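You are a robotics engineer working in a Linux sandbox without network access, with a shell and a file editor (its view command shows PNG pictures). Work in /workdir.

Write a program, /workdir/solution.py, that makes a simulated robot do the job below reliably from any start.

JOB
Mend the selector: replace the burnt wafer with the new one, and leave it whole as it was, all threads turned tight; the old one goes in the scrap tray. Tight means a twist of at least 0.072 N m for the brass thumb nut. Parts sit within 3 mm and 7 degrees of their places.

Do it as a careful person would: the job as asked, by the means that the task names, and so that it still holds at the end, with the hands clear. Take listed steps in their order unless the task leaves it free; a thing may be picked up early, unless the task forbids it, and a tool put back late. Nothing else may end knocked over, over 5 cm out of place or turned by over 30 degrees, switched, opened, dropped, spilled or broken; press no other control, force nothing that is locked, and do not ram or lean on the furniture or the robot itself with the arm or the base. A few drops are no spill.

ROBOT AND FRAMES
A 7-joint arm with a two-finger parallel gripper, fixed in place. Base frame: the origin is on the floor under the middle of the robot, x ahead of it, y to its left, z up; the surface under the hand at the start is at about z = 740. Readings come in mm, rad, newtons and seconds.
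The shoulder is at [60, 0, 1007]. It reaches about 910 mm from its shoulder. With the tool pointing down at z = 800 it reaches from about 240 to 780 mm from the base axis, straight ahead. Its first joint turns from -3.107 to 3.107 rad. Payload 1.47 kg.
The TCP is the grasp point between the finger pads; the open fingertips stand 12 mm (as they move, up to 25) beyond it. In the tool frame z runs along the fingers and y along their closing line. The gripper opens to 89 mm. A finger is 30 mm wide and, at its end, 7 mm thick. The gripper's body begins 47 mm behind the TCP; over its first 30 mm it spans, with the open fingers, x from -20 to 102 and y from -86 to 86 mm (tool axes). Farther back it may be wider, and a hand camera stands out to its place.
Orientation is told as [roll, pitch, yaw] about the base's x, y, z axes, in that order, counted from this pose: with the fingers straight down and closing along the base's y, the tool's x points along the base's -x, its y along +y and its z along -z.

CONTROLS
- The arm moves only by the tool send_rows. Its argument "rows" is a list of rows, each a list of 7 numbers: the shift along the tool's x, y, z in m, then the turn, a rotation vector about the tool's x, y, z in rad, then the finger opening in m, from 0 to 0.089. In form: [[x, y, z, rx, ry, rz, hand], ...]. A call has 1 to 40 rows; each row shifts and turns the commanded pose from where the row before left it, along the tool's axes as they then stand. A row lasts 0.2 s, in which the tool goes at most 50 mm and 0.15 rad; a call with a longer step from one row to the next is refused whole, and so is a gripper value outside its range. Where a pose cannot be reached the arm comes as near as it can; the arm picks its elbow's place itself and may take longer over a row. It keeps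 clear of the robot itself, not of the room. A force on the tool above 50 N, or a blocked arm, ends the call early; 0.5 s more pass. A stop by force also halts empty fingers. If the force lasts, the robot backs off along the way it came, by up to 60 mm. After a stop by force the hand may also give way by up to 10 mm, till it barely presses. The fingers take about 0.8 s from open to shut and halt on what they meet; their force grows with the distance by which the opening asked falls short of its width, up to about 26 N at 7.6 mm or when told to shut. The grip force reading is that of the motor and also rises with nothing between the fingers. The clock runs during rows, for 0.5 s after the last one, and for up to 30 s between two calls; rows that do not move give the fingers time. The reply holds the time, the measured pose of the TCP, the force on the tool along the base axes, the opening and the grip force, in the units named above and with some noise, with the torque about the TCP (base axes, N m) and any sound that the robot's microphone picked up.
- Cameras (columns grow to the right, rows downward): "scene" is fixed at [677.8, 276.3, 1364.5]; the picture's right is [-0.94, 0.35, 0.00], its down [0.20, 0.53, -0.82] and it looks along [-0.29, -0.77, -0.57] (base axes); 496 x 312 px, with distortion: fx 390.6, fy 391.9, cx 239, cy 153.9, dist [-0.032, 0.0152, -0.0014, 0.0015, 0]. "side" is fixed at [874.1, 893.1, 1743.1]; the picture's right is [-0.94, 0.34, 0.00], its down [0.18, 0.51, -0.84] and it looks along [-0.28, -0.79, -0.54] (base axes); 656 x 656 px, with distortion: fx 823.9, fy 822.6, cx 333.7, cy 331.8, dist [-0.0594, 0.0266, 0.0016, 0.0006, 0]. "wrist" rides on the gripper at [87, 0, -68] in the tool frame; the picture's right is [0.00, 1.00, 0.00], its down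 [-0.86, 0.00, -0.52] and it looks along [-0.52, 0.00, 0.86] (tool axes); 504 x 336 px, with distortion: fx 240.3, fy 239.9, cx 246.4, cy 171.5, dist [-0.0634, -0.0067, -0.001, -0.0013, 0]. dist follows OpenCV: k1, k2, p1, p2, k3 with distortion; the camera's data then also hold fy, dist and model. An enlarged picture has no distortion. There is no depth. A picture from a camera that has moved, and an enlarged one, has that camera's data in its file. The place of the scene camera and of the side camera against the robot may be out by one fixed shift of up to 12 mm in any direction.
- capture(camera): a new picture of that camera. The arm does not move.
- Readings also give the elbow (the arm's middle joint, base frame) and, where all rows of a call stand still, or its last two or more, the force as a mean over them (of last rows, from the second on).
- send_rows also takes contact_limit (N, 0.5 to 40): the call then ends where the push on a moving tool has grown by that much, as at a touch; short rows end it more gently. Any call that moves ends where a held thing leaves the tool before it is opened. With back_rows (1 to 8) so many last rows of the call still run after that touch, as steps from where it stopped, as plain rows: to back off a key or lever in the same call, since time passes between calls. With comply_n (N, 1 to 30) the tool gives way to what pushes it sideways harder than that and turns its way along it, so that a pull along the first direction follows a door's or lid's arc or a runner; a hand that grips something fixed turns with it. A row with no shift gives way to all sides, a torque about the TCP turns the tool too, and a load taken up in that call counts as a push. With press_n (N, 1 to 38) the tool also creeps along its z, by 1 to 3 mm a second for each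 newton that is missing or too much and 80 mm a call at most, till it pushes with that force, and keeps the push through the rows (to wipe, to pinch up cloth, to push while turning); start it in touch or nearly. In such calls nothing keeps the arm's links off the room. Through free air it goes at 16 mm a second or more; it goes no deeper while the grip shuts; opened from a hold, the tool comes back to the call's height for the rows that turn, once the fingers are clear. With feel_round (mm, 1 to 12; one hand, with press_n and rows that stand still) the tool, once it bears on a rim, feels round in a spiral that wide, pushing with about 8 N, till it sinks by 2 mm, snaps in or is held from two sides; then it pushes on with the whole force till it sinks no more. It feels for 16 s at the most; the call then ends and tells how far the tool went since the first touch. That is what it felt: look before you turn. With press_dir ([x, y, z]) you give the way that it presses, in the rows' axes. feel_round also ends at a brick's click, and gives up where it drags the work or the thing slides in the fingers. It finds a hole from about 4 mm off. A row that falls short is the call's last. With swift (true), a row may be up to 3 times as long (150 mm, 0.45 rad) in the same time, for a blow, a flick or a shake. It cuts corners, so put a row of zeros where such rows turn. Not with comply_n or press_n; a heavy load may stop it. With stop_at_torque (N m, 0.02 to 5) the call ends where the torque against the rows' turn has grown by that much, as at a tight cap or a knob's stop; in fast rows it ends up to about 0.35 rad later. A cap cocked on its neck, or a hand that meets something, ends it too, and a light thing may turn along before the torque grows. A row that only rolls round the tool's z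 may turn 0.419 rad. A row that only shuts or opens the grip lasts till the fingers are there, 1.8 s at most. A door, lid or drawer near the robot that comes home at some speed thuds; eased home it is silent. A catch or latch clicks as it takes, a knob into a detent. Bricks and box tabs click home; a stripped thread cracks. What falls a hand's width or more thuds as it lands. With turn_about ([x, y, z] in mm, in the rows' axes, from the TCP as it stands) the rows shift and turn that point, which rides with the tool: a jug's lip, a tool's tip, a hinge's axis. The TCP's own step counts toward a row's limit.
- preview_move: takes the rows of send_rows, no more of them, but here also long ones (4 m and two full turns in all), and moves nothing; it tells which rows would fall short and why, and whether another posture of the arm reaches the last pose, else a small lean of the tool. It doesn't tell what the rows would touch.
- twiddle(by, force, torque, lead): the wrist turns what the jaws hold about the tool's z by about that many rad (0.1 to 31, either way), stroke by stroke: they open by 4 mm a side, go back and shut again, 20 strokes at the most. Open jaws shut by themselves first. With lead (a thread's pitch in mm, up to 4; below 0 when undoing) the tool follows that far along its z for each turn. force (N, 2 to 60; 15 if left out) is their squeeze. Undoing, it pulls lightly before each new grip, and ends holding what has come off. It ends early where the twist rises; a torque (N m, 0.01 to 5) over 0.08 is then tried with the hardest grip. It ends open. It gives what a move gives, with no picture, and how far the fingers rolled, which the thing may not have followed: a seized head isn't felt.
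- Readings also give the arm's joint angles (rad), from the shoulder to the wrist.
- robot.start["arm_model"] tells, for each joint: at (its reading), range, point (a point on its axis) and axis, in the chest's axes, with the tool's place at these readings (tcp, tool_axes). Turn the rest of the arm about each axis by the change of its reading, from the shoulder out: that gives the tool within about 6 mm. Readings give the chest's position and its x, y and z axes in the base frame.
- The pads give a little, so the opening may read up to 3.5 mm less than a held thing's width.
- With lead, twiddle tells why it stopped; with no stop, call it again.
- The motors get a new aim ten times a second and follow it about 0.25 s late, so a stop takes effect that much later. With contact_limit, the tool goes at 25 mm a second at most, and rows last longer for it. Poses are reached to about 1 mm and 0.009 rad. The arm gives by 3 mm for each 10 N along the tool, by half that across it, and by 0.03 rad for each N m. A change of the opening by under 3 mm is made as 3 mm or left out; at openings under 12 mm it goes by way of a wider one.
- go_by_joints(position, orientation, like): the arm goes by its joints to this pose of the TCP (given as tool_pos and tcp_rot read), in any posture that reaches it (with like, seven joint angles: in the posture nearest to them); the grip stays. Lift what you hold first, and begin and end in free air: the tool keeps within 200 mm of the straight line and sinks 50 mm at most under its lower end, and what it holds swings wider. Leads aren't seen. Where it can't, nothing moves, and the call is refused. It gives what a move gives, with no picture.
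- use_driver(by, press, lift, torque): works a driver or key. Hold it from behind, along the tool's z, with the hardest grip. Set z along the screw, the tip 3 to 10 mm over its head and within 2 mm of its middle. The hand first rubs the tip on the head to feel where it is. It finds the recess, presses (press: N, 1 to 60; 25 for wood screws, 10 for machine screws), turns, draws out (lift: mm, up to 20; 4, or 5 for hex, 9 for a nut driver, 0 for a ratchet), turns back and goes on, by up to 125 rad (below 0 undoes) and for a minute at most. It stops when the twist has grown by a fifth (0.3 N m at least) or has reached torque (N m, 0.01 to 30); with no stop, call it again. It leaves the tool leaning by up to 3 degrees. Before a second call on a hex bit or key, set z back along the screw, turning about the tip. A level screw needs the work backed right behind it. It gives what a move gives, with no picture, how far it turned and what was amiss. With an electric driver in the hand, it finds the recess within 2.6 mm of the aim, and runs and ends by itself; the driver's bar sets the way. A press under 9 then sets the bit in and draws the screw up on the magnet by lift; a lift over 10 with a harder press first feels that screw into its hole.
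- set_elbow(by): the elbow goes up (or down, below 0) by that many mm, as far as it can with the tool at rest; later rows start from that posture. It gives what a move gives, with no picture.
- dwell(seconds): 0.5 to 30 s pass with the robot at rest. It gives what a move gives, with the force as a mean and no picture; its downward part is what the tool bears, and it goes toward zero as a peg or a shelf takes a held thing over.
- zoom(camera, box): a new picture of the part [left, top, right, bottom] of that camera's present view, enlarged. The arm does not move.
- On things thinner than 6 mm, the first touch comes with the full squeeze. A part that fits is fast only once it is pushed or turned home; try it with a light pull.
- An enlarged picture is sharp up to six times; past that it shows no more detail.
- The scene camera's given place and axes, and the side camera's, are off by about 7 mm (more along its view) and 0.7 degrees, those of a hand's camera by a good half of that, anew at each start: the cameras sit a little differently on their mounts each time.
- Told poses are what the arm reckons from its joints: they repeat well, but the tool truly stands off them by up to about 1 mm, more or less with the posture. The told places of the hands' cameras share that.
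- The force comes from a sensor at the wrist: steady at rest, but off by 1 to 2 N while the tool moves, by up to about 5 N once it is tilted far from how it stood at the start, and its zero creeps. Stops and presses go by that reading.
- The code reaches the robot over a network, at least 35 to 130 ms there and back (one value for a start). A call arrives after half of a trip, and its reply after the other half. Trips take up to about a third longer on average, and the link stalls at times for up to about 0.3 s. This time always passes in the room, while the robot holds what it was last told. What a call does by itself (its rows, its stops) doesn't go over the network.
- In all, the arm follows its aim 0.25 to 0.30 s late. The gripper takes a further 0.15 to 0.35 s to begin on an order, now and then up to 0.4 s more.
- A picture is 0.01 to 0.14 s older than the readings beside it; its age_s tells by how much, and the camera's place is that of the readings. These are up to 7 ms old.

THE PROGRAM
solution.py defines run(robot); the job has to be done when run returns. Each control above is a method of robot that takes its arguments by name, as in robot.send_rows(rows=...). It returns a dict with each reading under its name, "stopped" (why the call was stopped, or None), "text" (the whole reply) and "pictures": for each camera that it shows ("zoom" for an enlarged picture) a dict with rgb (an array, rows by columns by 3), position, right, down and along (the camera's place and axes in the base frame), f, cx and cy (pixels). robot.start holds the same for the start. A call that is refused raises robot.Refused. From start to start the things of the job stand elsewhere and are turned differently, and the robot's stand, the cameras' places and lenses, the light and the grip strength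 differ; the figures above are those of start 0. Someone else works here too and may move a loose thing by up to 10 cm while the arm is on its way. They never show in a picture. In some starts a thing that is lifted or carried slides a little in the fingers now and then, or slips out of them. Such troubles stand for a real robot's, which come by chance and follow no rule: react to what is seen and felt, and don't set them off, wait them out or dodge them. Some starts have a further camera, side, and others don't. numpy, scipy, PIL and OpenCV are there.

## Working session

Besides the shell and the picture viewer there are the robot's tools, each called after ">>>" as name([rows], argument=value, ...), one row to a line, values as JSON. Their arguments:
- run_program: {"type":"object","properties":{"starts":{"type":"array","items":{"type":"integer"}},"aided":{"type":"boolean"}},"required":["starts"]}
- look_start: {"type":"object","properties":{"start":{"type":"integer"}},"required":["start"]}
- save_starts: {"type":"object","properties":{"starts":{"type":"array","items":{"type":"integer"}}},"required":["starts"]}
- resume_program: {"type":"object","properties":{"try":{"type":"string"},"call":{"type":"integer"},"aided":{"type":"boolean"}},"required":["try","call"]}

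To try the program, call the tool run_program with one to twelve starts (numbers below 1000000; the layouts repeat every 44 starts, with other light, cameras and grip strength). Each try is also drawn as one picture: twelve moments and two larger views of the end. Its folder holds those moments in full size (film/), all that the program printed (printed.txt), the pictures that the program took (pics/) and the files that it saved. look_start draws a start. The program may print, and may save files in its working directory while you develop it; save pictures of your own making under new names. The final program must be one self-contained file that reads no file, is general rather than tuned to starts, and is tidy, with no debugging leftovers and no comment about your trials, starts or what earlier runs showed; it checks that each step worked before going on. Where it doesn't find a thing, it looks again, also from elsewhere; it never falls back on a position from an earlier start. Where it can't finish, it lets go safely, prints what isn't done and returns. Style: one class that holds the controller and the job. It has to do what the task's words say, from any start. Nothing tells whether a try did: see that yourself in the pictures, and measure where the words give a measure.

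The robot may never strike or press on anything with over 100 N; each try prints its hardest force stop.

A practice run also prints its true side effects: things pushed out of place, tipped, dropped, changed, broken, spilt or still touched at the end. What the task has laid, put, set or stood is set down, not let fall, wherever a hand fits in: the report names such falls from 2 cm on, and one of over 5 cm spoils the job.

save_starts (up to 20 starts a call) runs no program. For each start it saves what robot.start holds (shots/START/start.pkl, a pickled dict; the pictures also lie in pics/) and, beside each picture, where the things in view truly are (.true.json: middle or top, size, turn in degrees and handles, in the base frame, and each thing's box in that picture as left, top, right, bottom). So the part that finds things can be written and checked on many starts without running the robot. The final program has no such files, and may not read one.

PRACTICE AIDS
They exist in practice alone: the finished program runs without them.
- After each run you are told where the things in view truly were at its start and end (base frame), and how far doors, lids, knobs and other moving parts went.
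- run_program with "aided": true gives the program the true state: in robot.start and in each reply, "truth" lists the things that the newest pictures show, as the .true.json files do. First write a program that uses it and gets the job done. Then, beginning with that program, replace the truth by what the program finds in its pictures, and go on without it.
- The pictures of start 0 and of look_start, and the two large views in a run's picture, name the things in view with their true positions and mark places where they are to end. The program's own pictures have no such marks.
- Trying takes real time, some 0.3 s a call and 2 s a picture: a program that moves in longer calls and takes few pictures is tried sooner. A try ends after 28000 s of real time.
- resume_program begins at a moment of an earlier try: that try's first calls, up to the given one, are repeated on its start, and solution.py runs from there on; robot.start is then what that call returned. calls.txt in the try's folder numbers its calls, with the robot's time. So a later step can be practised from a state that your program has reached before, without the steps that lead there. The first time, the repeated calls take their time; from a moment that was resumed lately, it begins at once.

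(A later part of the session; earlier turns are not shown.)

>>> run_program(starts=[116,117,118,119,120,121,122,124], aided=true)

```text
start 116: the program did not end by itself; ended at 725 s after 341 calls; force stops 0; side effects: ls burnt was dropped, not set down; picture: runs/031_start116/film.png
truly, at the start (base frame, mm): switch spacer middle [571.0, -384.0, 783.0], turned -135.0 degrees; switch spacer middle [571.0, -384.0, 807.0], turned -135.0 degrees; green wafer middle [548.0, -407.0, 795.0], turned -135.0 degrees; new wafer middle [305.0, -547.0, 765.0], turned -120.0 degrees; scale plate middle [548.0, -407.0, 842.0], turned -135.0 degrees; brass thumb nut middle [571.0, -384.0, 852.0], turned -135.0 degrees; brass thumb nut middle [525.0, -429.0, 852.0], turned -135.0 degrees; selector knob middle [548.0, -407.0, 858.0], turned -135.0 degrees; burnt wafer middle [548.0, -407.0, 819.0], turned -135.0 degrees; scrap top [736.0, -296.0, 744.0], turned -153.0 degrees
truly, at the end (base frame, mm): switch spacer middle [571.0, -384.0, 783.0], turned -135.0 degrees; switch spacer middle [571.0, -384.0, 807.0], turned -135.0 degrees; switch spacer middle [525.0, -429.0, 807.0], turned -135.0 degrees; switch spacer middle [459.0, -322.0, 749.0], turned -55.0 degrees; switch spacer middle [432.0, -347.0, 749.0], turned -135.0 degrees; green wafer middle [548.0, -407.0, 795.0], turned -135.0 degrees; new wafer middle [305.0, -547.0, 765.0], turned -120.0 degrees; scale plate middle [331.0, -296.0, 742.0], turned -141.0 degrees; brass thumb nut middle [501.0, -243.0, 749.0], turned 108.0 degrees; brass thumb nut middle [299.0, -342.0, 747.0], turned 9.0 degrees; selector knob middle [457.0, -195.0, 750.0], turned -135.0 degrees; burnt wafer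 middle [451.0, -256.0, 743.0], turned -70.0 degrees; scrap top [738.0, -295.0, 744.0], turned -153.0 degrees; selector base middle [548.0, -407.0, 800.0], turned -135.0 degrees; scrap tray middle [738.0, -295.0, 752.0], turned -153.0 degrees; parking board middle [392.0, -598.0, 751.0], turned -120.0 degrees
Setback: the right thumb nut slipped out of the fingers.
Setback: the right thumb nut slipped out of the fingers.
Setback: the left thumb nut slipped out of the fingers.
Setback: the left spacer slipped out of the fingers.
Setback: the burnt wafer slipped out of the fingers.
Setback: the burnt wafer lay where it could not be gripped.
Setback: the burnt wafer lay where it could not be gripped.
Setback: the burnt wafer lay where it could not be gripped.
Setback: the burnt wafer lay where it could not be gripped.
Setback: the burnt wafer lay where it could not be gripped.

start 117: the program ran to its end; ended at 557 s after 262 calls; force stops 0; side effects: none; picture: runs/031_start117/film.png
truly, at the start (base frame, mm): switch spacer middle [464.0, -419.0, 783.0], turned -135.0 degrees; switch spacer middle [464.0, -419.0, 807.0], turned -135.0 degrees; switch spacer middle [464.0, -419.0, 831.0], turned -135.0 degrees; green wafer middle [442.0, -442.0, 795.0], turned -135.0 degrees; new wafer middle [236.0, -570.0, 765.0], turned -129.0 degrees; scale plate middle [442.0, -442.0, 842.0], turned -135.0 degrees; brass thumb nut middle [464.0, -419.0, 852.0], turned -135.0 degrees; brass thumb nut middle [419.0, -465.0, 852.0], turned -135.0 degrees; selector knob middle [442.0, -442.0, 858.0], turned -135.0 degrees; burnt wafer middle [442.0, -442.0, 819.0], turned -135.0 degrees; scrap top [592.0, -263.0, 744.0], turned -149.0 degrees; scrap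 tray middle [592.0, -263.0, 752.0], turned -149.0 degrees; selector base middle [442.0, -442.0, 800.0], turned -135.0 degrees
truly, at the end (base frame, mm): switch spacer middle [465.0, -419.0, 783.0], turned -135.0 degrees; switch spacer middle [419.0, -465.0, 783.0], turned -135.0 degrees; switch spacer middle [465.0, -419.0, 807.0], turned -132.0 degrees; switch spacer middle [419.0, -465.0, 807.0], turned -134.0 degrees; switch spacer middle [371.0, -335.0, 749.0], turned -135.0 degrees; switch spacer middle [326.0, -381.0, 749.0], turned -135.0 degrees; green wafer middle [443.0, -442.0, 795.0], turned -135.0 degrees; new wafer middle [442.0, -442.0, 819.0], turned -135.0 degrees; scale plate middle [415.0, -166.0, 742.0], turned -135.0 degrees; brass thumb nut middle [289.0, -296.0, 750.0], turned -48.0 degrees; brass thumb nut middle [220.0, -359.0, 747.0], turned -106.0 degrees; selector knob middle [353.0, -229.0, 750.0], turned -134.0 degrees; burnt wafer middle [594.0, -262.0, 747.0], turned 45.0 degrees; scrap top [593.0, -262.0, 744.0], turned -149.0 degrees; selector base middle [442.0, -442.0, 800.0], turned -135.0 degrees; scrap tray middle [593.0, -262.0, 752.0], turned -149.0 degrees
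Setback: the knob slipped out of the fingers.
Setback: the right thumb nut slipped out of the fingers.
Setback: the left thumb nut slipped out of the fingers.
Setback: the burnt wafer slipped out of the fingers.
Setback: the new wafer slipped out of the fingers.
The selector is mended.

start 118: the program ran to its end; ended at 474 s after 219 calls; force stops 0; side effects: none; picture: runs/031_start118/film.png
truly, at the start (base frame, mm): switch spacer middle [429.0, -384.0, 783.0], turned -135.0 degrees; switch spacer middle [429.0, -384.0, 807.0], turned -135.0 degrees; green wafer middle [406.0, -407.0, 795.0], turned -135.0 degrees; new wafer middle [206.0, -518.0, 765.0], turned -146.0 degrees; scale plate middle [406.0, -407.0, 842.0], turned -135.0 degrees; brass thumb nut middle [429.0, -384.0, 852.0], turned -135.0 degrees; brass thumb nut middle [384.0, -429.0, 852.0], turned -135.0 degrees; selector knob middle [406.0, -407.0, 858.0], turned -135.0 degrees; burnt wafer middle [406.0, -407.0, 819.0], turned -135.0 degrees; scrap top [592.0, -274.0, 744.0], turned -145.0 degrees; selector base middle [406.0, -407.0, 800.0], turned -135.0 degrees; parking board middle [262.0, -601.0, 751.0], turned -146.0 degrees
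truly, at the end (base frame, mm): switch spacer middle [429.0, -384.0, 783.0], turned -135.0 degrees; switch spacer middle [384.0, -429.0, 783.0], turned -135.0 degrees; switch spacer middle [429.0, -384.0, 807.0], turned -135.0 degrees; switch spacer middle [384.0, -429.0, 807.0], turned -135.0 degrees; switch spacer middle [335.0, -301.0, 749.0], turned -59.0 degrees; switch spacer middle [288.0, -347.0, 746.0], turned 136.0 degrees; green wafer middle [407.0, -406.0, 795.0], turned -135.0 degrees; new wafer middle [406.0, -407.0, 819.0], turned -135.0 degrees; scale plate middle [265.0, -279.0, 742.0], turned -135.0 degrees; brass thumb nut middle [356.0, -244.0, 747.0], turned -95.0 degrees; brass thumb nut middle [184.0, -326.0, 747.0], turned 79.0 degrees; selector knob middle [314.0, -195.0, 750.0], turned -135.0 degrees; burnt wafer middle [591.0, -274.0, 747.0], turned -135.0 degrees; scrap top [592.0, -274.0, 744.0], turned -145.0 degrees; selector base middle [406.0, -406.0, 800.0], turned -135.0 degrees; scrap tray middle [592.0, -274.0, 752.0], turned -145.0 degrees
Setback: the right thumb nut slipped out of the fingers.
Setback: the left thumb nut slipped out of the fingers.
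Setback: the right spacer slipped out of the fingers.
Setback: the left spacer slipped out of the fingers.
The selector is mended.

start 119: the program ran to its end; ended at 570 s after 273 calls; force stops 0; side effects: none; picture: runs/031_start119/film.png
truly, at the start (base frame, mm): switch spacer middle [535.0, -419.0, 783.0], turned -135.0 degrees; switch spacer middle [535.0, -419.0, 807.0], turned -135.0 degrees; green wafer middle [513.0, -442.0, 795.0], turned -135.0 degrees; new wafer middle [325.0, -501.0, 765.0], turned -143.0 degrees; scale plate middle [513.0, -442.0, 842.0], turned -135.0 degrees; brass thumb nut middle [535.0, -419.0, 852.0], turned -135.0 degrees; brass thumb nut middle [490.0, -465.0, 852.0], turned -135.0 degrees; selector knob middle [513.0, -442.0, 858.0], turned -135.0 degrees; burnt wafer middle [513.0, -442.0, 819.0], turned -135.0 degrees; scrap top [642.0, -247.0, 744.0], turned -117.0 degrees
truly, at the end (base frame, mm): switch spacer middle [535.0, -419.0, 783.0], turned -135.0 degrees; switch spacer middle [490.0, -465.0, 783.0], turned -135.0 degrees; switch spacer middle [535.0, -419.0, 807.0], turned -135.0 degrees; switch spacer middle [490.0, -465.0, 807.0], turned -134.0 degrees; switch spacer middle [442.0, -337.0, 749.0], turned -135.0 degrees; switch spacer middle [350.0, -317.0, 749.0], turned -107.0 degrees; green wafer middle [513.0, -442.0, 795.0], turned -135.0 degrees; new wafer middle [513.0, -442.0, 819.0], turned -135.0 degrees; scale plate middle [358.0, -281.0, 742.0], turned -167.0 degrees; brass thumb nut middle [469.0, -271.0, 749.0], turned 97.0 degrees; brass thumb nut middle [289.0, -362.0, 747.0], turned -113.0 degrees; selector knob middle [419.0, -230.0, 750.0], turned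 -135.0 degrees; burnt wafer middle [643.0, -248.0, 747.0], turned -135.0 degrees; scrap top [642.0, -247.0, 744.0], turned -117.0 degrees; selector base middle [513.0, -442.0, 800.0], turned -135.0 degrees; parking board middle [385.0, -580.0, 751.0], turned -143.0 degrees
Setback: the right thumb nut slipped out of the fingers.
Setback: the left thumb nut slipped out of the fingers.
Setback: the scale plate slipped out of the fingers.
Setback: the new wafer slipped out of the fingers.
Setback: the new wafer lay where it could not be gripped.
Setback: the new wafer lay where it could not be gripped.
The selector is mended.

start 120: the program ran to its end; ended at 466 s after 218 calls; force stops 0; side effects: none; picture: runs/031_start120/film.png
truly, at the start (base frame, mm): switch spacer middle [429.0, -525.0, 783.0], turned -135.0 degrees; switch spacer middle [429.0, -525.0, 807.0], turned -135.0 degrees; switch spacer middle [429.0, -525.0, 831.0], turned -135.0 degrees; green wafer middle [407.0, -548.0, 795.0], turned -135.0 degrees; new wafer middle [165.0, -617.0, 765.0], turned -140.0 degrees; scale plate middle [407.0, -548.0, 842.0], turned -135.0 degrees; brass thumb nut middle [429.0, -525.0, 852.0], turned -135.0 degrees; brass thumb nut middle [384.0, -571.0, 852.0], turned -135.0 degrees; selector knob middle [407.0, -548.0, 858.0], turned -135.0 degrees; burnt wafer middle [407.0, -548.0, 819.0], turned -135.0 degrees; scrap top [533.0, -402.0, 744.0], turned -141.0 degrees; scrap tray middle [533.0, -402.0, 752.0], turned -141.0 degrees; selector base middle [407.0, -548.0, 800.0], turned -135.0 degrees
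truly, at the end (base frame, mm): switch spacer middle [429.0, -525.0, 783.0], turned -135.0 degrees; switch spacer middle [384.0, -571.0, 783.0], turned -135.0 degrees; switch spacer middle [429.0, -526.0, 807.0], turned -135.0 degrees; switch spacer middle [384.0, -571.0, 807.0], turned -135.0 degrees; switch spacer middle [336.0, -442.0, 749.0], turned -135.0 degrees; switch spacer middle [291.0, -487.0, 749.0], turned -45.0 degrees; green wafer middle [407.0, -548.0, 795.0], turned -135.0 degrees; new wafer middle [407.0, -549.0, 819.0], turned -135.0 degrees; scale plate middle [265.0, -421.0, 742.0], turned -135.0 degrees; brass thumb nut middle [357.0, -386.0, 747.0], turned -56.0 degrees; brass thumb nut middle [184.0, -466.0, 747.0], turned 128.0 degrees; selector knob middle [314.0, -336.0, 750.0], turned -135.0 degrees; burnt wafer middle [531.0, -402.0, 747.0], turned -135.0 degrees; scrap top [533.0, -403.0, 744.0], turned -141.0 degrees; selector base middle [407.0, -548.0, 800.0], turned -135.0 degrees; scrap tray middle [533.0, -403.0, 752.0], turned -141.0 degrees
Setback: the right thumb nut slipped out of the fingers.
Setback: the left thumb nut slipped out of the fingers.
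Setback: the scale plate slipped out of the fingers.
Setback: the right spacer slipped out of the fingers.
The selector is mended.

start 121: the program ran to its end; ended at 582 s after 289 calls; force stops 0; side effects: none; picture: runs/031_start121/film.png
truly, at the start (base frame, mm): switch spacer middle [500.0, -525.0, 783.0], turned -135.0 degrees; switch spacer middle [500.0, -525.0, 807.0], turned -135.0 degrees; switch spacer middle [455.0, -571.0, 807.0], turned -135.0 degrees; switch spacer middle [500.0, -525.0, 831.0], turned -135.0 degrees; switch spacer middle [455.0, -571.0, 831.0], turned -135.0 degrees; green wafer middle [477.0, -548.0, 795.0], turned -135.0 degrees; new wafer middle [278.0, -643.0, 765.0], turned -148.0 degrees; scale plate middle [477.0, -548.0, 842.0], turned -135.0 degrees; brass thumb nut middle [500.0, -525.0, 852.0], turned -135.0 degrees; brass thumb nut middle [455.0, -571.0, 852.0], turned -135.0 degrees; selector knob middle [477.0, -548.0, 858.0], turned -135.0 degrees; burnt wafer middle [477.0, -548.0, 819.0], turned -135.0 degrees; scrap top [689.0, -425.0, 744.0], turned -118.0 degrees; selector base middle [477.0, -548.0, 800.0], turned -135.0 degrees; parking board middle [331.0, -728.0, 751.0], turned -148.0 degrees
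truly, at the end (base frame, mm): switch spacer middle [500.0, -525.0, 783.0], turned -135.0 degrees; switch spacer middle [455.0, -571.0, 783.0], turned -135.0 degrees; switch spacer middle [500.0, -525.0, 807.0], turned -135.0 degrees; switch spacer middle [455.0, -571.0, 807.0], turned -135.0 degrees; switch spacer middle [407.0, -441.0, 746.0], turned 135.0 degrees; switch spacer middle [361.0, -490.0, 749.0], turned -135.0 degrees; green wafer middle [477.0, -548.0, 795.0], turned -135.0 degrees; new wafer middle [477.0, -548.0, 819.0], turned -135.0 degrees; scale plate middle [335.0, -422.0, 742.0], turned -134.0 degrees; brass thumb nut middle [429.0, -381.0, 750.0], turned 133.0 degrees; brass thumb nut middle [255.0, -467.0, 747.0], turned -65.0 degrees; selector knob middle [385.0, -336.0, 750.0], turned -135.0 degrees; burnt wafer middle [689.0, -424.0, 747.0], turned -134.0 degrees; scrap top [689.0, -425.0, 744.0], turned -118.0 degrees; selector base middle [477.0, -548.0, 800.0], turned -135.0 degrees; scrap tray middle [689.0, -425.0, 752.0], turned -118.0 degrees
Setback: the knob slipped out of the fingers.
Setback: the right thumb nut slipped out of the fingers.
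Setback: the left thumb nut slipped out of the fingers.
Setback: the fingers met something on their way to the left thumb nut.
Setback: the fingers met something on their way to the left thumb nut.
Setback: the fingers met something on their way to the left thumb nut.
Setback: the left thumb nut lay where it could not be gripped.
Setback: the left spacer slipped out of the fingers.
The selector is mended.

start 122: the program ran to its end; ended at 531 s after 250 calls; force stops 0; side effects: none; picture: runs/031_start122/film.png
truly, at the start (base frame, mm): switch spacer middle [575.0, 32.0, 783.0], turned -90.0 degrees; switch spacer middle [575.0, 32.0, 807.0], turned -90.0 degrees; switch spacer middle [575.0, 32.0, 831.0], turned -90.0 degrees; green wafer middle [575.0, 0.0, 795.0], turned -90.0 degrees; new wafer middle [501.0, -270.0, 765.0], turned -76.0 degrees; scale plate middle [575.0, 0.0, 842.0], turned -90.0 degrees; brass thumb nut middle [575.0, 32.0, 852.0], turned -90.0 degrees; brass thumb nut middle [575.0, -32.0, 852.0], turned -90.0 degrees; selector knob middle [575.0, 0.0, 858.0], turned -90.0 degrees; burnt wafer middle [575.0, 0.0, 819.0], turned -90.0 degrees; scrap top [662.0, 219.0, 744.0], turned -71.0 degrees
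truly, at the end (base frame, mm): switch spacer middle [575.0, 32.0, 783.0], turned -90.0 degrees; switch spacer middle [575.0, -32.0, 783.0], turned -90.0 degrees; switch spacer middle [575.0, 32.0, 807.0], turned -90.0 degrees; switch spacer middle [575.0, -32.0, 807.0], turned -90.0 degrees; switch spacer middle [451.0, 24.0, 749.0], turned -90.0 degrees; switch spacer middle [451.0, -41.0, 749.0], turned -90.0 degrees; green wafer middle [575.0, 0.0, 795.0], turned -90.0 degrees; new wafer middle [575.0, 0.0, 819.0], turned -90.0 degrees; scale plate middle [359.0, 174.0, 742.0], turned -90.0 degrees; brass thumb nut middle [423.0, 81.0, 749.0], turned -90.0 degrees; brass thumb nut middle [362.0, -90.0, 749.0], turned -92.0 degrees; selector knob middle [359.0, 84.0, 750.0], turned -90.0 degrees; burnt wafer middle [662.0, 219.0, 747.0], turned -90.0 degrees; scrap top [662.0, 219.0, 744.0], turned -71.0 degrees; selector base middle [575.0, 0.0, 800.0], turned -90.0 degrees; scrap tray middle [662.0, 219.0, 752.0], turned -71.0 degrees
Setback: the knob slipped out of the fingers.
Setback: the right thumb nut slipped out of the fingers.
Setback: the scale plate slipped out of the fingers.
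Setback: the scale plate lay where it could not be gripped.
Setback: the scale plate lay where it could not be gripped.
Setback: the right spacer slipped out of the fingers.
The selector is mended.

start 124: the program ran to its end; ended at 663 s after 328 calls; force stops 0; side effects: ls burnt was dropped, not set down; picture: runs/031_start124/film.png
truly, at the start (base frame, mm): switch spacer middle [606.0, -419.0, 783.0], turned -135.0 degrees; switch spacer middle [606.0, -419.0, 807.0], turned -135.0 degrees; switch spacer middle [606.0, -419.0, 831.0], turned -135.0 degrees; green wafer middle [583.0, -442.0, 795.0], turned -135.0 degrees; new wafer middle [381.0, -555.0, 765.0], turned -129.0 degrees; scale plate middle [583.0, -442.0, 842.0], turned -135.0 degrees; brass thumb nut middle [606.0, -419.0, 852.0], turned -135.0 degrees; brass thumb nut middle [561.0, -465.0, 852.0], turned -135.0 degrees; selector knob middle [583.0, -442.0, 858.0], turned -135.0 degrees; burnt wafer middle [583.0, -442.0, 819.0], turned -135.0 degrees; scrap top [622.0, -247.0, 744.0], turned -142.0 degrees; scrap tray middle [622.0, -247.0, 752.0], turned -142.0 degrees; selector base middle [583.0, -442.0, 800.0], turned -135.0 degrees; parking board middle [459.0, -618.0, 751.0], turned -129.0 degrees
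truly, at the end (base frame, mm): switch spacer middle [606.0, -419.0, 783.0], turned -135.0 degrees; switch spacer middle [606.0, -419.0, 807.0], turned -135.0 degrees; switch spacer middle [560.0, -464.0, 807.0], turned -135.0 degrees; switch spacer middle [406.0, -392.0, 749.0], turned -135.0 degrees; switch spacer middle [476.0, -313.0, 749.0], turned -141.0 degrees; green wafer middle [583.0, -442.0, 795.0], turned -135.0 degrees; new wafer middle [381.0, -555.0, 765.0], turned -129.0 degrees; scale plate middle [472.0, -371.0, 742.0], turned -141.0 degrees; brass thumb nut middle [439.0, -272.0, 747.0], turned -171.0 degrees; brass thumb nut middle [359.0, -362.0, 747.0], turned -29.0 degrees; selector knob middle [423.0, -298.0, 750.0], turned -135.0 degrees; burnt wafer middle [474.0, -222.0, 747.0], turned 142.0 degrees; scrap top [510.0, -233.0, 744.0], turned -142.0 degrees; scrap tray middle [510.0, -233.0, 752.0], turned -142.0 degrees; selector base middle [583.0, -442.0, 800.0], turned -135.0 degrees; parking board middle [459.0, -618.0, 751.0], turned -129.0 degrees
Setback: the right thumb nut slipped out of the fingers.
Setback: the scale plate slipped out of the fingers.
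Setback: the burnt wafer slipped out of the fingers.
Setback: the burnt wafer lay where it could not be gripped.
Setback: the burnt wafer lay where it could not be gripped.
Setback: the burnt wafer lay where it could not be gripped.
Setback: the burnt wafer lay where it could not be gripped.
Setback: the burnt wafer lay where it could not be gripped.
Setback: the fingers met something on their way to the burnt wafer.
Setback: the fingers met something on their way to the burnt wafer.
Setback: the burnt wafer lay where it could not be gripped.
Setback: the fingers met something on their way to the burnt wafer.
Not done: lay the burnt wafer in the tray; mount the new wafer; mount the left spacer; mount the right spacer; mount the scale plate; mount the left thumb nut; mount the right thumb nut; tighten the left thumb nut again; mount the knob.
```

```bash
cd /workdir/runs; for f in 031*/log.txt; do echo "== $f"; grep -E "INJECTED DROP|!!|== STEP|== END|TRUTH" $f | grep -v "spacer \[ *-\?3[12]\. *-\?[01]\." | grep -A2 -B1 -E "INJECTED DROP|!!" | grep -v "^--" | cut -c1-120; done | head -230
```

```text
== 031_start116/log.txt
      TRUTH brass thumb nut [ 32.  -1. 120.] yaw -128 tilt 0
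      INJECTED DROP right thumb nut
      TRUTH brass thumb nut [  67. -101.    7.] yaw 133 tilt 0
!!  Setback('the right thumb nut slipped out of the fingers') 
== STEP 2 remove ['right thumb nut'] at call 53 cpu 11 real 314
      TRUTH brass thumb nut [  67. -101.   18.] yaw 132 tilt 0
      TRUTH brass thumb nut [  89. -182.    7.] yaw 115 tilt 0
!!  Setback('the right thumb nut slipped out of the fingers') 
== STEP 2 remove ['right thumb nut'] at call 65 cpu 17 real 351
      TRUTH brass thumb nut [  89. -183.   19.] yaw 116 tilt 0
      TRUTH brass thumb nut [-32.  -0. 121.] yaw -135 tilt 0
      INJECTED DROP left thumb nut
      TRUTH brass thumb nut [-46. -46.  41.] yaw 132 tilt 0
!!  Setback('the left thumb nut slipped out of the fingers') 
== STEP 3 remove ['left thumb nut'] at call 103 cpu 24 real 709
      TRUTH switch spacer [-33.   0.  91.] yaw -0 tilt 0
== STEP 6 remove ['left spacer'] at call 161 cpu 42 real 928
      INJECTED DROP left spacer
      TRUTH switch spacer [ -24. -123.    9.] yaw -0 tilt 0
!!  Setback('the left spacer slipped out of the fingers') 
== STEP 6 remove ['left spacer'] at call 168 cpu 42 real 956
      TRUTH switch spacer [ -24. -124.   21.] yaw -0 tilt 0
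== STEP 7 scrap ['burnt wafer'] at call 186 cpu 44 real 1002
      INJECTED DROP burnt wafer
      TRUTH switch spacer [  -8. -124.    9.] yaw 74 tilt 0
      TRUTH burnt wafer [ -56. -147.   12.] yaw 65 tilt 18
!!  Setback('the burnt wafer slipped out of the fingers') 
== STEP 7 scrap ['burnt wafer'] at call 193 cpu 44 real 1033
      TRUTH switch spacer [   0. -124.    9.] yaw 78 tilt 0
      TRUTH burnt wafer [ -30. -157.    3.] yaw 65 tilt 0
!!  Setback('the burnt wafer lay where it could not be gripped') 
== STEP 7 scrap ['burnt wafer'] at call 231 cpu 91 real 1204
      TRUTH scale plate [  71. -230.    2.] yaw -5 tilt 0
      TRUTH burnt wafer [   5. -191.    3.] yaw 65 tilt 0
!!  Setback('the burnt wafer lay where it could not be gripped') 
== STEP 7 scrap ['burnt wafer'] at call 279 cpu 112 real 1346
      TRUTH burnt wafer [ -39. -179.    3.] yaw 65 tilt 0
!!  Setback('the burnt wafer lay where it could not be gripped') 
== STEP 7 scrap ['burnt wafer'] at call 300 cpu 120 real 1407
      TRUTH scale plate [  74. -231.    2.] yaw -6 tilt 0
      TRUTH burnt wafer [   2. -201.    3.] yaw 65 tilt 0
!!  Setback('the burnt wafer lay where it could not be gripped') 
== STEP 7 scrap ['burnt wafer'] at call 320 cpu 128 real 1463
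      TRUTH burnt wafer [ -38. -174.    3.] yaw 65 tilt 0
!!  Setback('the burnt wafer lay where it could not be gripped') 
== STEP 7 scrap ['burnt wafer'] at call 330 cpu 129 real 1495
!! WATCHDOG
== 031_start117/log.txt
== STEP 1 remove ['knob'] at call 20 cpu 11 real 58
      INJECTED DROP knob
      TRUTH selector knob [ -82. -211.   10.] yaw 1 tilt 0
!!  Setback('the knob slipped out of the fingers') 
== STEP 1 remove ['knob'] at call 27 cpu 11 real 80
      TRUTH switch spacer [33. -0. 91.] yaw 0 tilt 0
      TRUTH brass thumb nut [  94. -186.    9.] yaw 28 tilt 1
!!  Setback('the right thumb nut slipped out of the fingers') 
== STEP 2 remove ['right thumb nut'] at call 65 cpu 16 real 367
      TRUTH brass thumb nut [  94. -186.   19.] yaw 29 tilt 0
      TRUTH brass thumb nut [-32.  -0. 120.] yaw -132 tilt 0
      INJECTED DROP left thumb nut
      TRUTH brass thumb nut [ -43. -186.    7.] yaw 153 tilt 180
!!  Setback('the left thumb nut slipped out of the fingers') 
== STEP 3 remove ['left thumb nut'] at call 103 cpu 22 real 720
      TRUTH brass thumb nut [ -43. -186.   53.] yaw 153 tilt 180
== STEP 7 scrap ['burnt wafer'] at call 169 cpu 36 real 956
      INJECTED DROP burnt wafer
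      TRUTH burnt wafer [-117.   -9.    3.] yaw 5 tilt 0
!!  Setback('the burnt wafer slipped out of the fingers') 
== STEP 7 scrap ['burnt wafer'] at call 176 cpu 37 real 990
      TRUTH burnt wafer [-118.   -8.   15.] yaw 5 tilt 0
      TRUTH new wafer [239. -54.  37.] yaw 6 tilt 0
      INJECTED DROP new wafer
      TRUTH new wafer [  91. -123.    3.] yaw 15 tilt 0
!!  Setback('the new wafer slipped out of the fingers') 
== STEP 8 install ['new wafer'] at call 206 cpu 43 real 1081
      TRUTH new wafer [  91. -123.   15.] yaw 15 tilt 0
== 031_start118/log.txt
      TRUTH brass thumb nut [ 34.   0. 120.] yaw -135 tilt 0
      INJECTED DROP right thumb nut
      TRUTH brass thumb nut [ 61. -83.   7.] yaw 155 tilt 0
!!  Setback('the right thumb nut slipped out of the fingers') 
== STEP 2 remove ['right thumb nut'] at call 53 cpu 12 real 313
      TRUTH brass thumb nut [ 60. -83.  19.] yaw 154 tilt 1
      TRUTH brass thumb nut [-31.   1. 120.] yaw -133 tilt 0
      INJECTED DROP left thumb nut
      TRUTH brass thumb nut [-56. -27.  43.] yaw -118 tilt 53
!!  Setback('the left thumb nut slipped out of the fingers') 
== STEP 3 remove ['left thumb nut'] at call 92 cpu 19 real 680
      TRUTH brass thumb nut [-58. -28.  89.] yaw -123 tilt 54
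== STEP 5 remove ['right spacer'] at call 124 cpu 26 real 801
      INJECTED DROP right spacer
      TRUTH switch spacer [  40. -117.    6.] yaw -0 tilt 90
!!  Setback('the right spacer slipped out of the fingers') 
== STEP 5 remove ['right spacer'] at call 131 cpu 27 real 834
      TRUTH switch spacer [  40. -117.   51.] yaw 2 tilt 90
== STEP 6 remove ['left spacer'] at call 149 cpu 29 real 897
      INJECTED DROP left spacer
      TRUTH switch spacer [-25. -74.   9.] yaw 1 tilt 0
!!  Setback('the left spacer slipped out of the fingers') 
== STEP 6 remove ['left spacer'] at call 156 cpu 29 real 923
      TRUTH switch spacer [-26. -74.  21.] yaw 1 tilt 0
== 031_start119/log.txt
      TRUTH brass thumb nut [ 33.  -0. 121.] yaw -132 tilt 0
      INJECTED DROP right thumb nut
      TRUTH brass thumb nut [  95. -205.    7.] yaw 22 tilt 0
!!  Setback('the right thumb nut slipped out of the fingers') 
== STEP 2 remove ['right thumb nut'] at call 53 cpu 11 real 314
      TRUTH switch spacer [33. -0. 91.] yaw -0 tilt 0
      TRUTH brass thumb nut [-31.   0. 120.] yaw -129 tilt 0
      INJECTED DROP left thumb nut
      TRUTH brass thumb nut [-46. -92.   7.] yaw -156 tilt 180
!!  Setback('the left thumb nut slipped out of the fingers') 
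== STEP 3 remove ['left thumb nut'] at call 91 cpu 18 real 669
      TRUTH brass thumb nut [-46. -92.  52.] yaw -156 tilt 180
== STEP 4 remove ['scale plate'] at call 114 cpu 30 real 765
      INJECTED DROP scale plate
      TRUTH scale plate [  10. -196.    2.] yaw 4 tilt 0
!!  Setback('the scale plate slipped out of the fingers') 
== STEP 4 remove ['scale plate'] at call 121 cpu 30 real 800
      TRUTH scale plate [  10. -195.   14.] yaw 4 tilt 0
      TRUTH new wafer [174. -93.  36.] yaw -8 tilt 0
      INJECTED DROP new wafer
      TRUTH switch spacer [  46. -159.    9.] yaw 41 tilt 0
      TRUTH new wafer [  48. -129.   12.] yaw -11 tilt 21
!!  Setback('the new wafer slipped out of the fingers') 
== STEP 8 install ['new wafer'] at call 186 cpu 37 real 1016
      TRUTH switch spacer [  22. -197.    9.] yaw 42 tilt 1
      TRUTH scale plate [  -5. -223.    2.] yaw -31 tilt 0
!!  Setback('the new wafer lay where it could not be gripped') 
== STEP 8 install ['new wafer'] at call 201 cpu 45 real 1070
      TRUTH switch spacer [  26. -204.    9.] yaw 28 tilt 0
      TRUTH new wafer [  54. -137.    3.] yaw -7 tilt 0
!!  Setback('the new wafer lay where it could not be gripped') 
== STEP 8 install ['new wafer'] at call 237 cpu 59 real 1178
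      TRUTH new wafer [  55. -136.   15.] yaw -7 tilt 0
== 031_start120/log.txt
      TRUTH brass thumb nut [ 33.   0. 120.] yaw -139 tilt 0
      INJECTED DROP right thumb nut
      TRUTH brass thumb nut [ 55. -68.   7.] yaw 173 tilt 0
!!  Setback('the right thumb nut slipped out of the fingers') 
== STEP 2 remove ['right thumb nut'] at call 53 cpu 12 real 300
      TRUTH switch spacer [34.  1. 91.] yaw -0 tilt 0
      TRUTH brass thumb nut [-31.   1. 121.] yaw -137 tilt 0
      INJECTED DROP left thumb nut
      TRUTH brass thumb nut [ -64. -110.    7.] yaw 79 tilt 0
!!  Setback('the left thumb nut slipped out of the fingers') 
== STEP 3 remove ['left thumb nut'] at call 92 cpu 19 real 676
      TRUTH brass thumb nut [ -65. -111.   19.] yaw 79 tilt 0
== STEP 4 remove ['scale plate'] at call 109 cpu 25 real 726
      INJECTED DROP scale plate
      TRUTH scale plate [   9. -144.    2.] yaw 3 tilt 0
!!  Setback('the scale plate slipped out of the fingers') 
== STEP 4 remove ['scale plate'] at call 116 cpu 25 real 761
      TRUTH scale plate [   8. -144.   14.] yaw 3 tilt 0
== STEP 5 remove ['right spacer'] at call 135 cpu 31 real 817
      INJECTED DROP right spacer
      TRUTH switch spacer [ 39. -65.   9.] yaw -0 tilt 0
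!!  Setback('the right spacer slipped out of the fingers') 
== STEP 5 remove ['right spacer'] at call 142 cpu 31 real 843
      TRUTH switch spacer [ 39. -65.  21.] yaw -0 tilt 0
== 031_start121/log.txt
== STEP 1 remove ['knob'] at call 20 cpu 11 real 59
      INJECTED DROP knob
      TRUTH selector knob [ -89. -297.   10.] yaw -25 tilt 0
!!  Setback('the knob slipped out of the fingers') 
== STEP 1 remove ['knob'] at call 27 cpu 11 real 83
      TRUTH selector knob [ -89. -298.   22.] yaw -25 tilt 0
      TRUTH brass thumb nut [ 32.  -1. 121.] yaw -137 tilt 0
      INJECTED DROP right thumb nut
      TRUTH brass thumb nut [  87. -159.    7.] yaw 70 tilt 0
!!  Setback('the right thumb nut slipped out of the fingers') 
== STEP 2 remove ['right thumb nut'] at call 65 cpu 16 real 359
      TRUTH brass thumb nut [  86. -160.   19.] yaw 70 tilt 0
      TRUTH brass thumb nut [-32.  -1. 120.] yaw -134 tilt 1
      INJECTED DROP left thumb nut
      TRUTH brass thumb nut [115. -99.   7.] yaw -159 tilt 180
!!  Setback('the left thumb nut slipped out of the fingers') 
== STEP 3 remove ['left thumb nut'] at call 103 cpu 22 real 729
!!  Setback('the fingers met something on their way to the left thumb nut') 
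== STEP 3 remove ['left thumb nut'] at call 132 cpu 37 real 809
!!  Setback('the fingers met something on their way to the left thumb nut') 
== STEP 3 remove ['left thumb nut'] at call 141 cpu 42 real 842
!!  Setback('the fingers met something on their way to the left thumb nut') 
== STEP 3 remove ['left thumb nut'] at call 150 cpu 48 real 875
      TRUTH brass thumb nut [  85. -124.    7.] yaw -157 tilt 179
!!  Setback('the left thumb nut lay where it could not be gripped') 
== STEP 3 remove ['left thumb nut'] at call 164 cpu 54 real 929
      TRUTH brass thumb nut [  84. -125.   53.] yaw -157 tilt 180
== STEP 6 remove ['left spacer'] at call 209 cpu 66 real 1090
      INJECTED DROP left spacer
      TRUTH switch spacer [-36. -99.   6.] yaw 6 tilt 90
!!  Setback('the left spacer slipped out of the fingers') 
== STEP 6 remove ['left spacer'] at call 216 cpu 66 real 1109
      TRUTH switch spacer [ -36. -107.   51.] yaw 4 tilt 90
== 031_start122/log.txt
== STEP 1 remove ['knob'] at call 20 cpu 11 real 55
      INJECTED DROP knob
      TRUTH selector knob [ -64. -161.   10.] yaw -9 tilt 0
!!  Setback('the knob slipped out of the fingers') 
== STEP 1 remove ['knob'] at call 27 cpu 11 real 77
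      TRUTH selector knob [ -64. -162.   22.] yaw -9 tilt 0
      TRUTH brass thumb nut [ 30.  -2. 120.] yaw -128 tilt 0
      INJECTED DROP right thumb nut
      TRUTH brass thumb nut [ 44. -39.  41.] yaw 135 tilt 180
!!  Setback('the right thumb nut slipped out of the fingers') 
== STEP 2 remove ['right thumb nut'] at call 65 cpu 15 real 347
      TRUTH brass thumb nut [ 44. -40.  87.] yaw 136 tilt 180
== STEP 4 remove ['scale plate'] at call 114 cpu 29 real 752
      INJECTED DROP scale plate
      TRUTH scale plate [ -84. -128.   12.] yaw 28 tilt 21
!!  Setback('the scale plate slipped out of the fingers') 
== STEP 4 remove ['scale plate'] at call 121 cpu 29 real 784
      TRUTH scale plate [-100. -113.    2.] yaw 28 tilt 0
      TRUTH brass thumb nut [ -82. -153.    9.] yaw -0 tilt 53
!!  Setback('the scale plate lay where it could not be gripped') 
== STEP 4 remove ['scale plate'] at call 133 cpu 36 real 836
      TRUTH scale plate [-143. -101.    2.] yaw 28 tilt 0
!!  Setback('the scale plate lay where it could not be gripped') 
== STEP 4 remove ['scale plate'] at call 158 cpu 50 real 926
      TRUTH scale plate [-143. -101.   15.] yaw 28 tilt 0
== STEP 5 remove ['right spacer'] at call 170 cpu 50 real 962
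      INJECTED DROP right spacer
      TRUTH switch spacer [  40. -131.    9.] yaw -0 tilt 0
!!  Setback('the right spacer slipped out of the fingers') 
== STEP 5 remove ['right spacer'] at call 177 cpu 50 real 993
      TRUTH switch spacer [  40. -131.   21.] yaw -0 tilt 0
== 031_start124/log.txt
      TRUTH brass thumb nut [ 32.  -0. 121.] yaw -131 tilt 0
      INJECTED DROP right thumb nut
```

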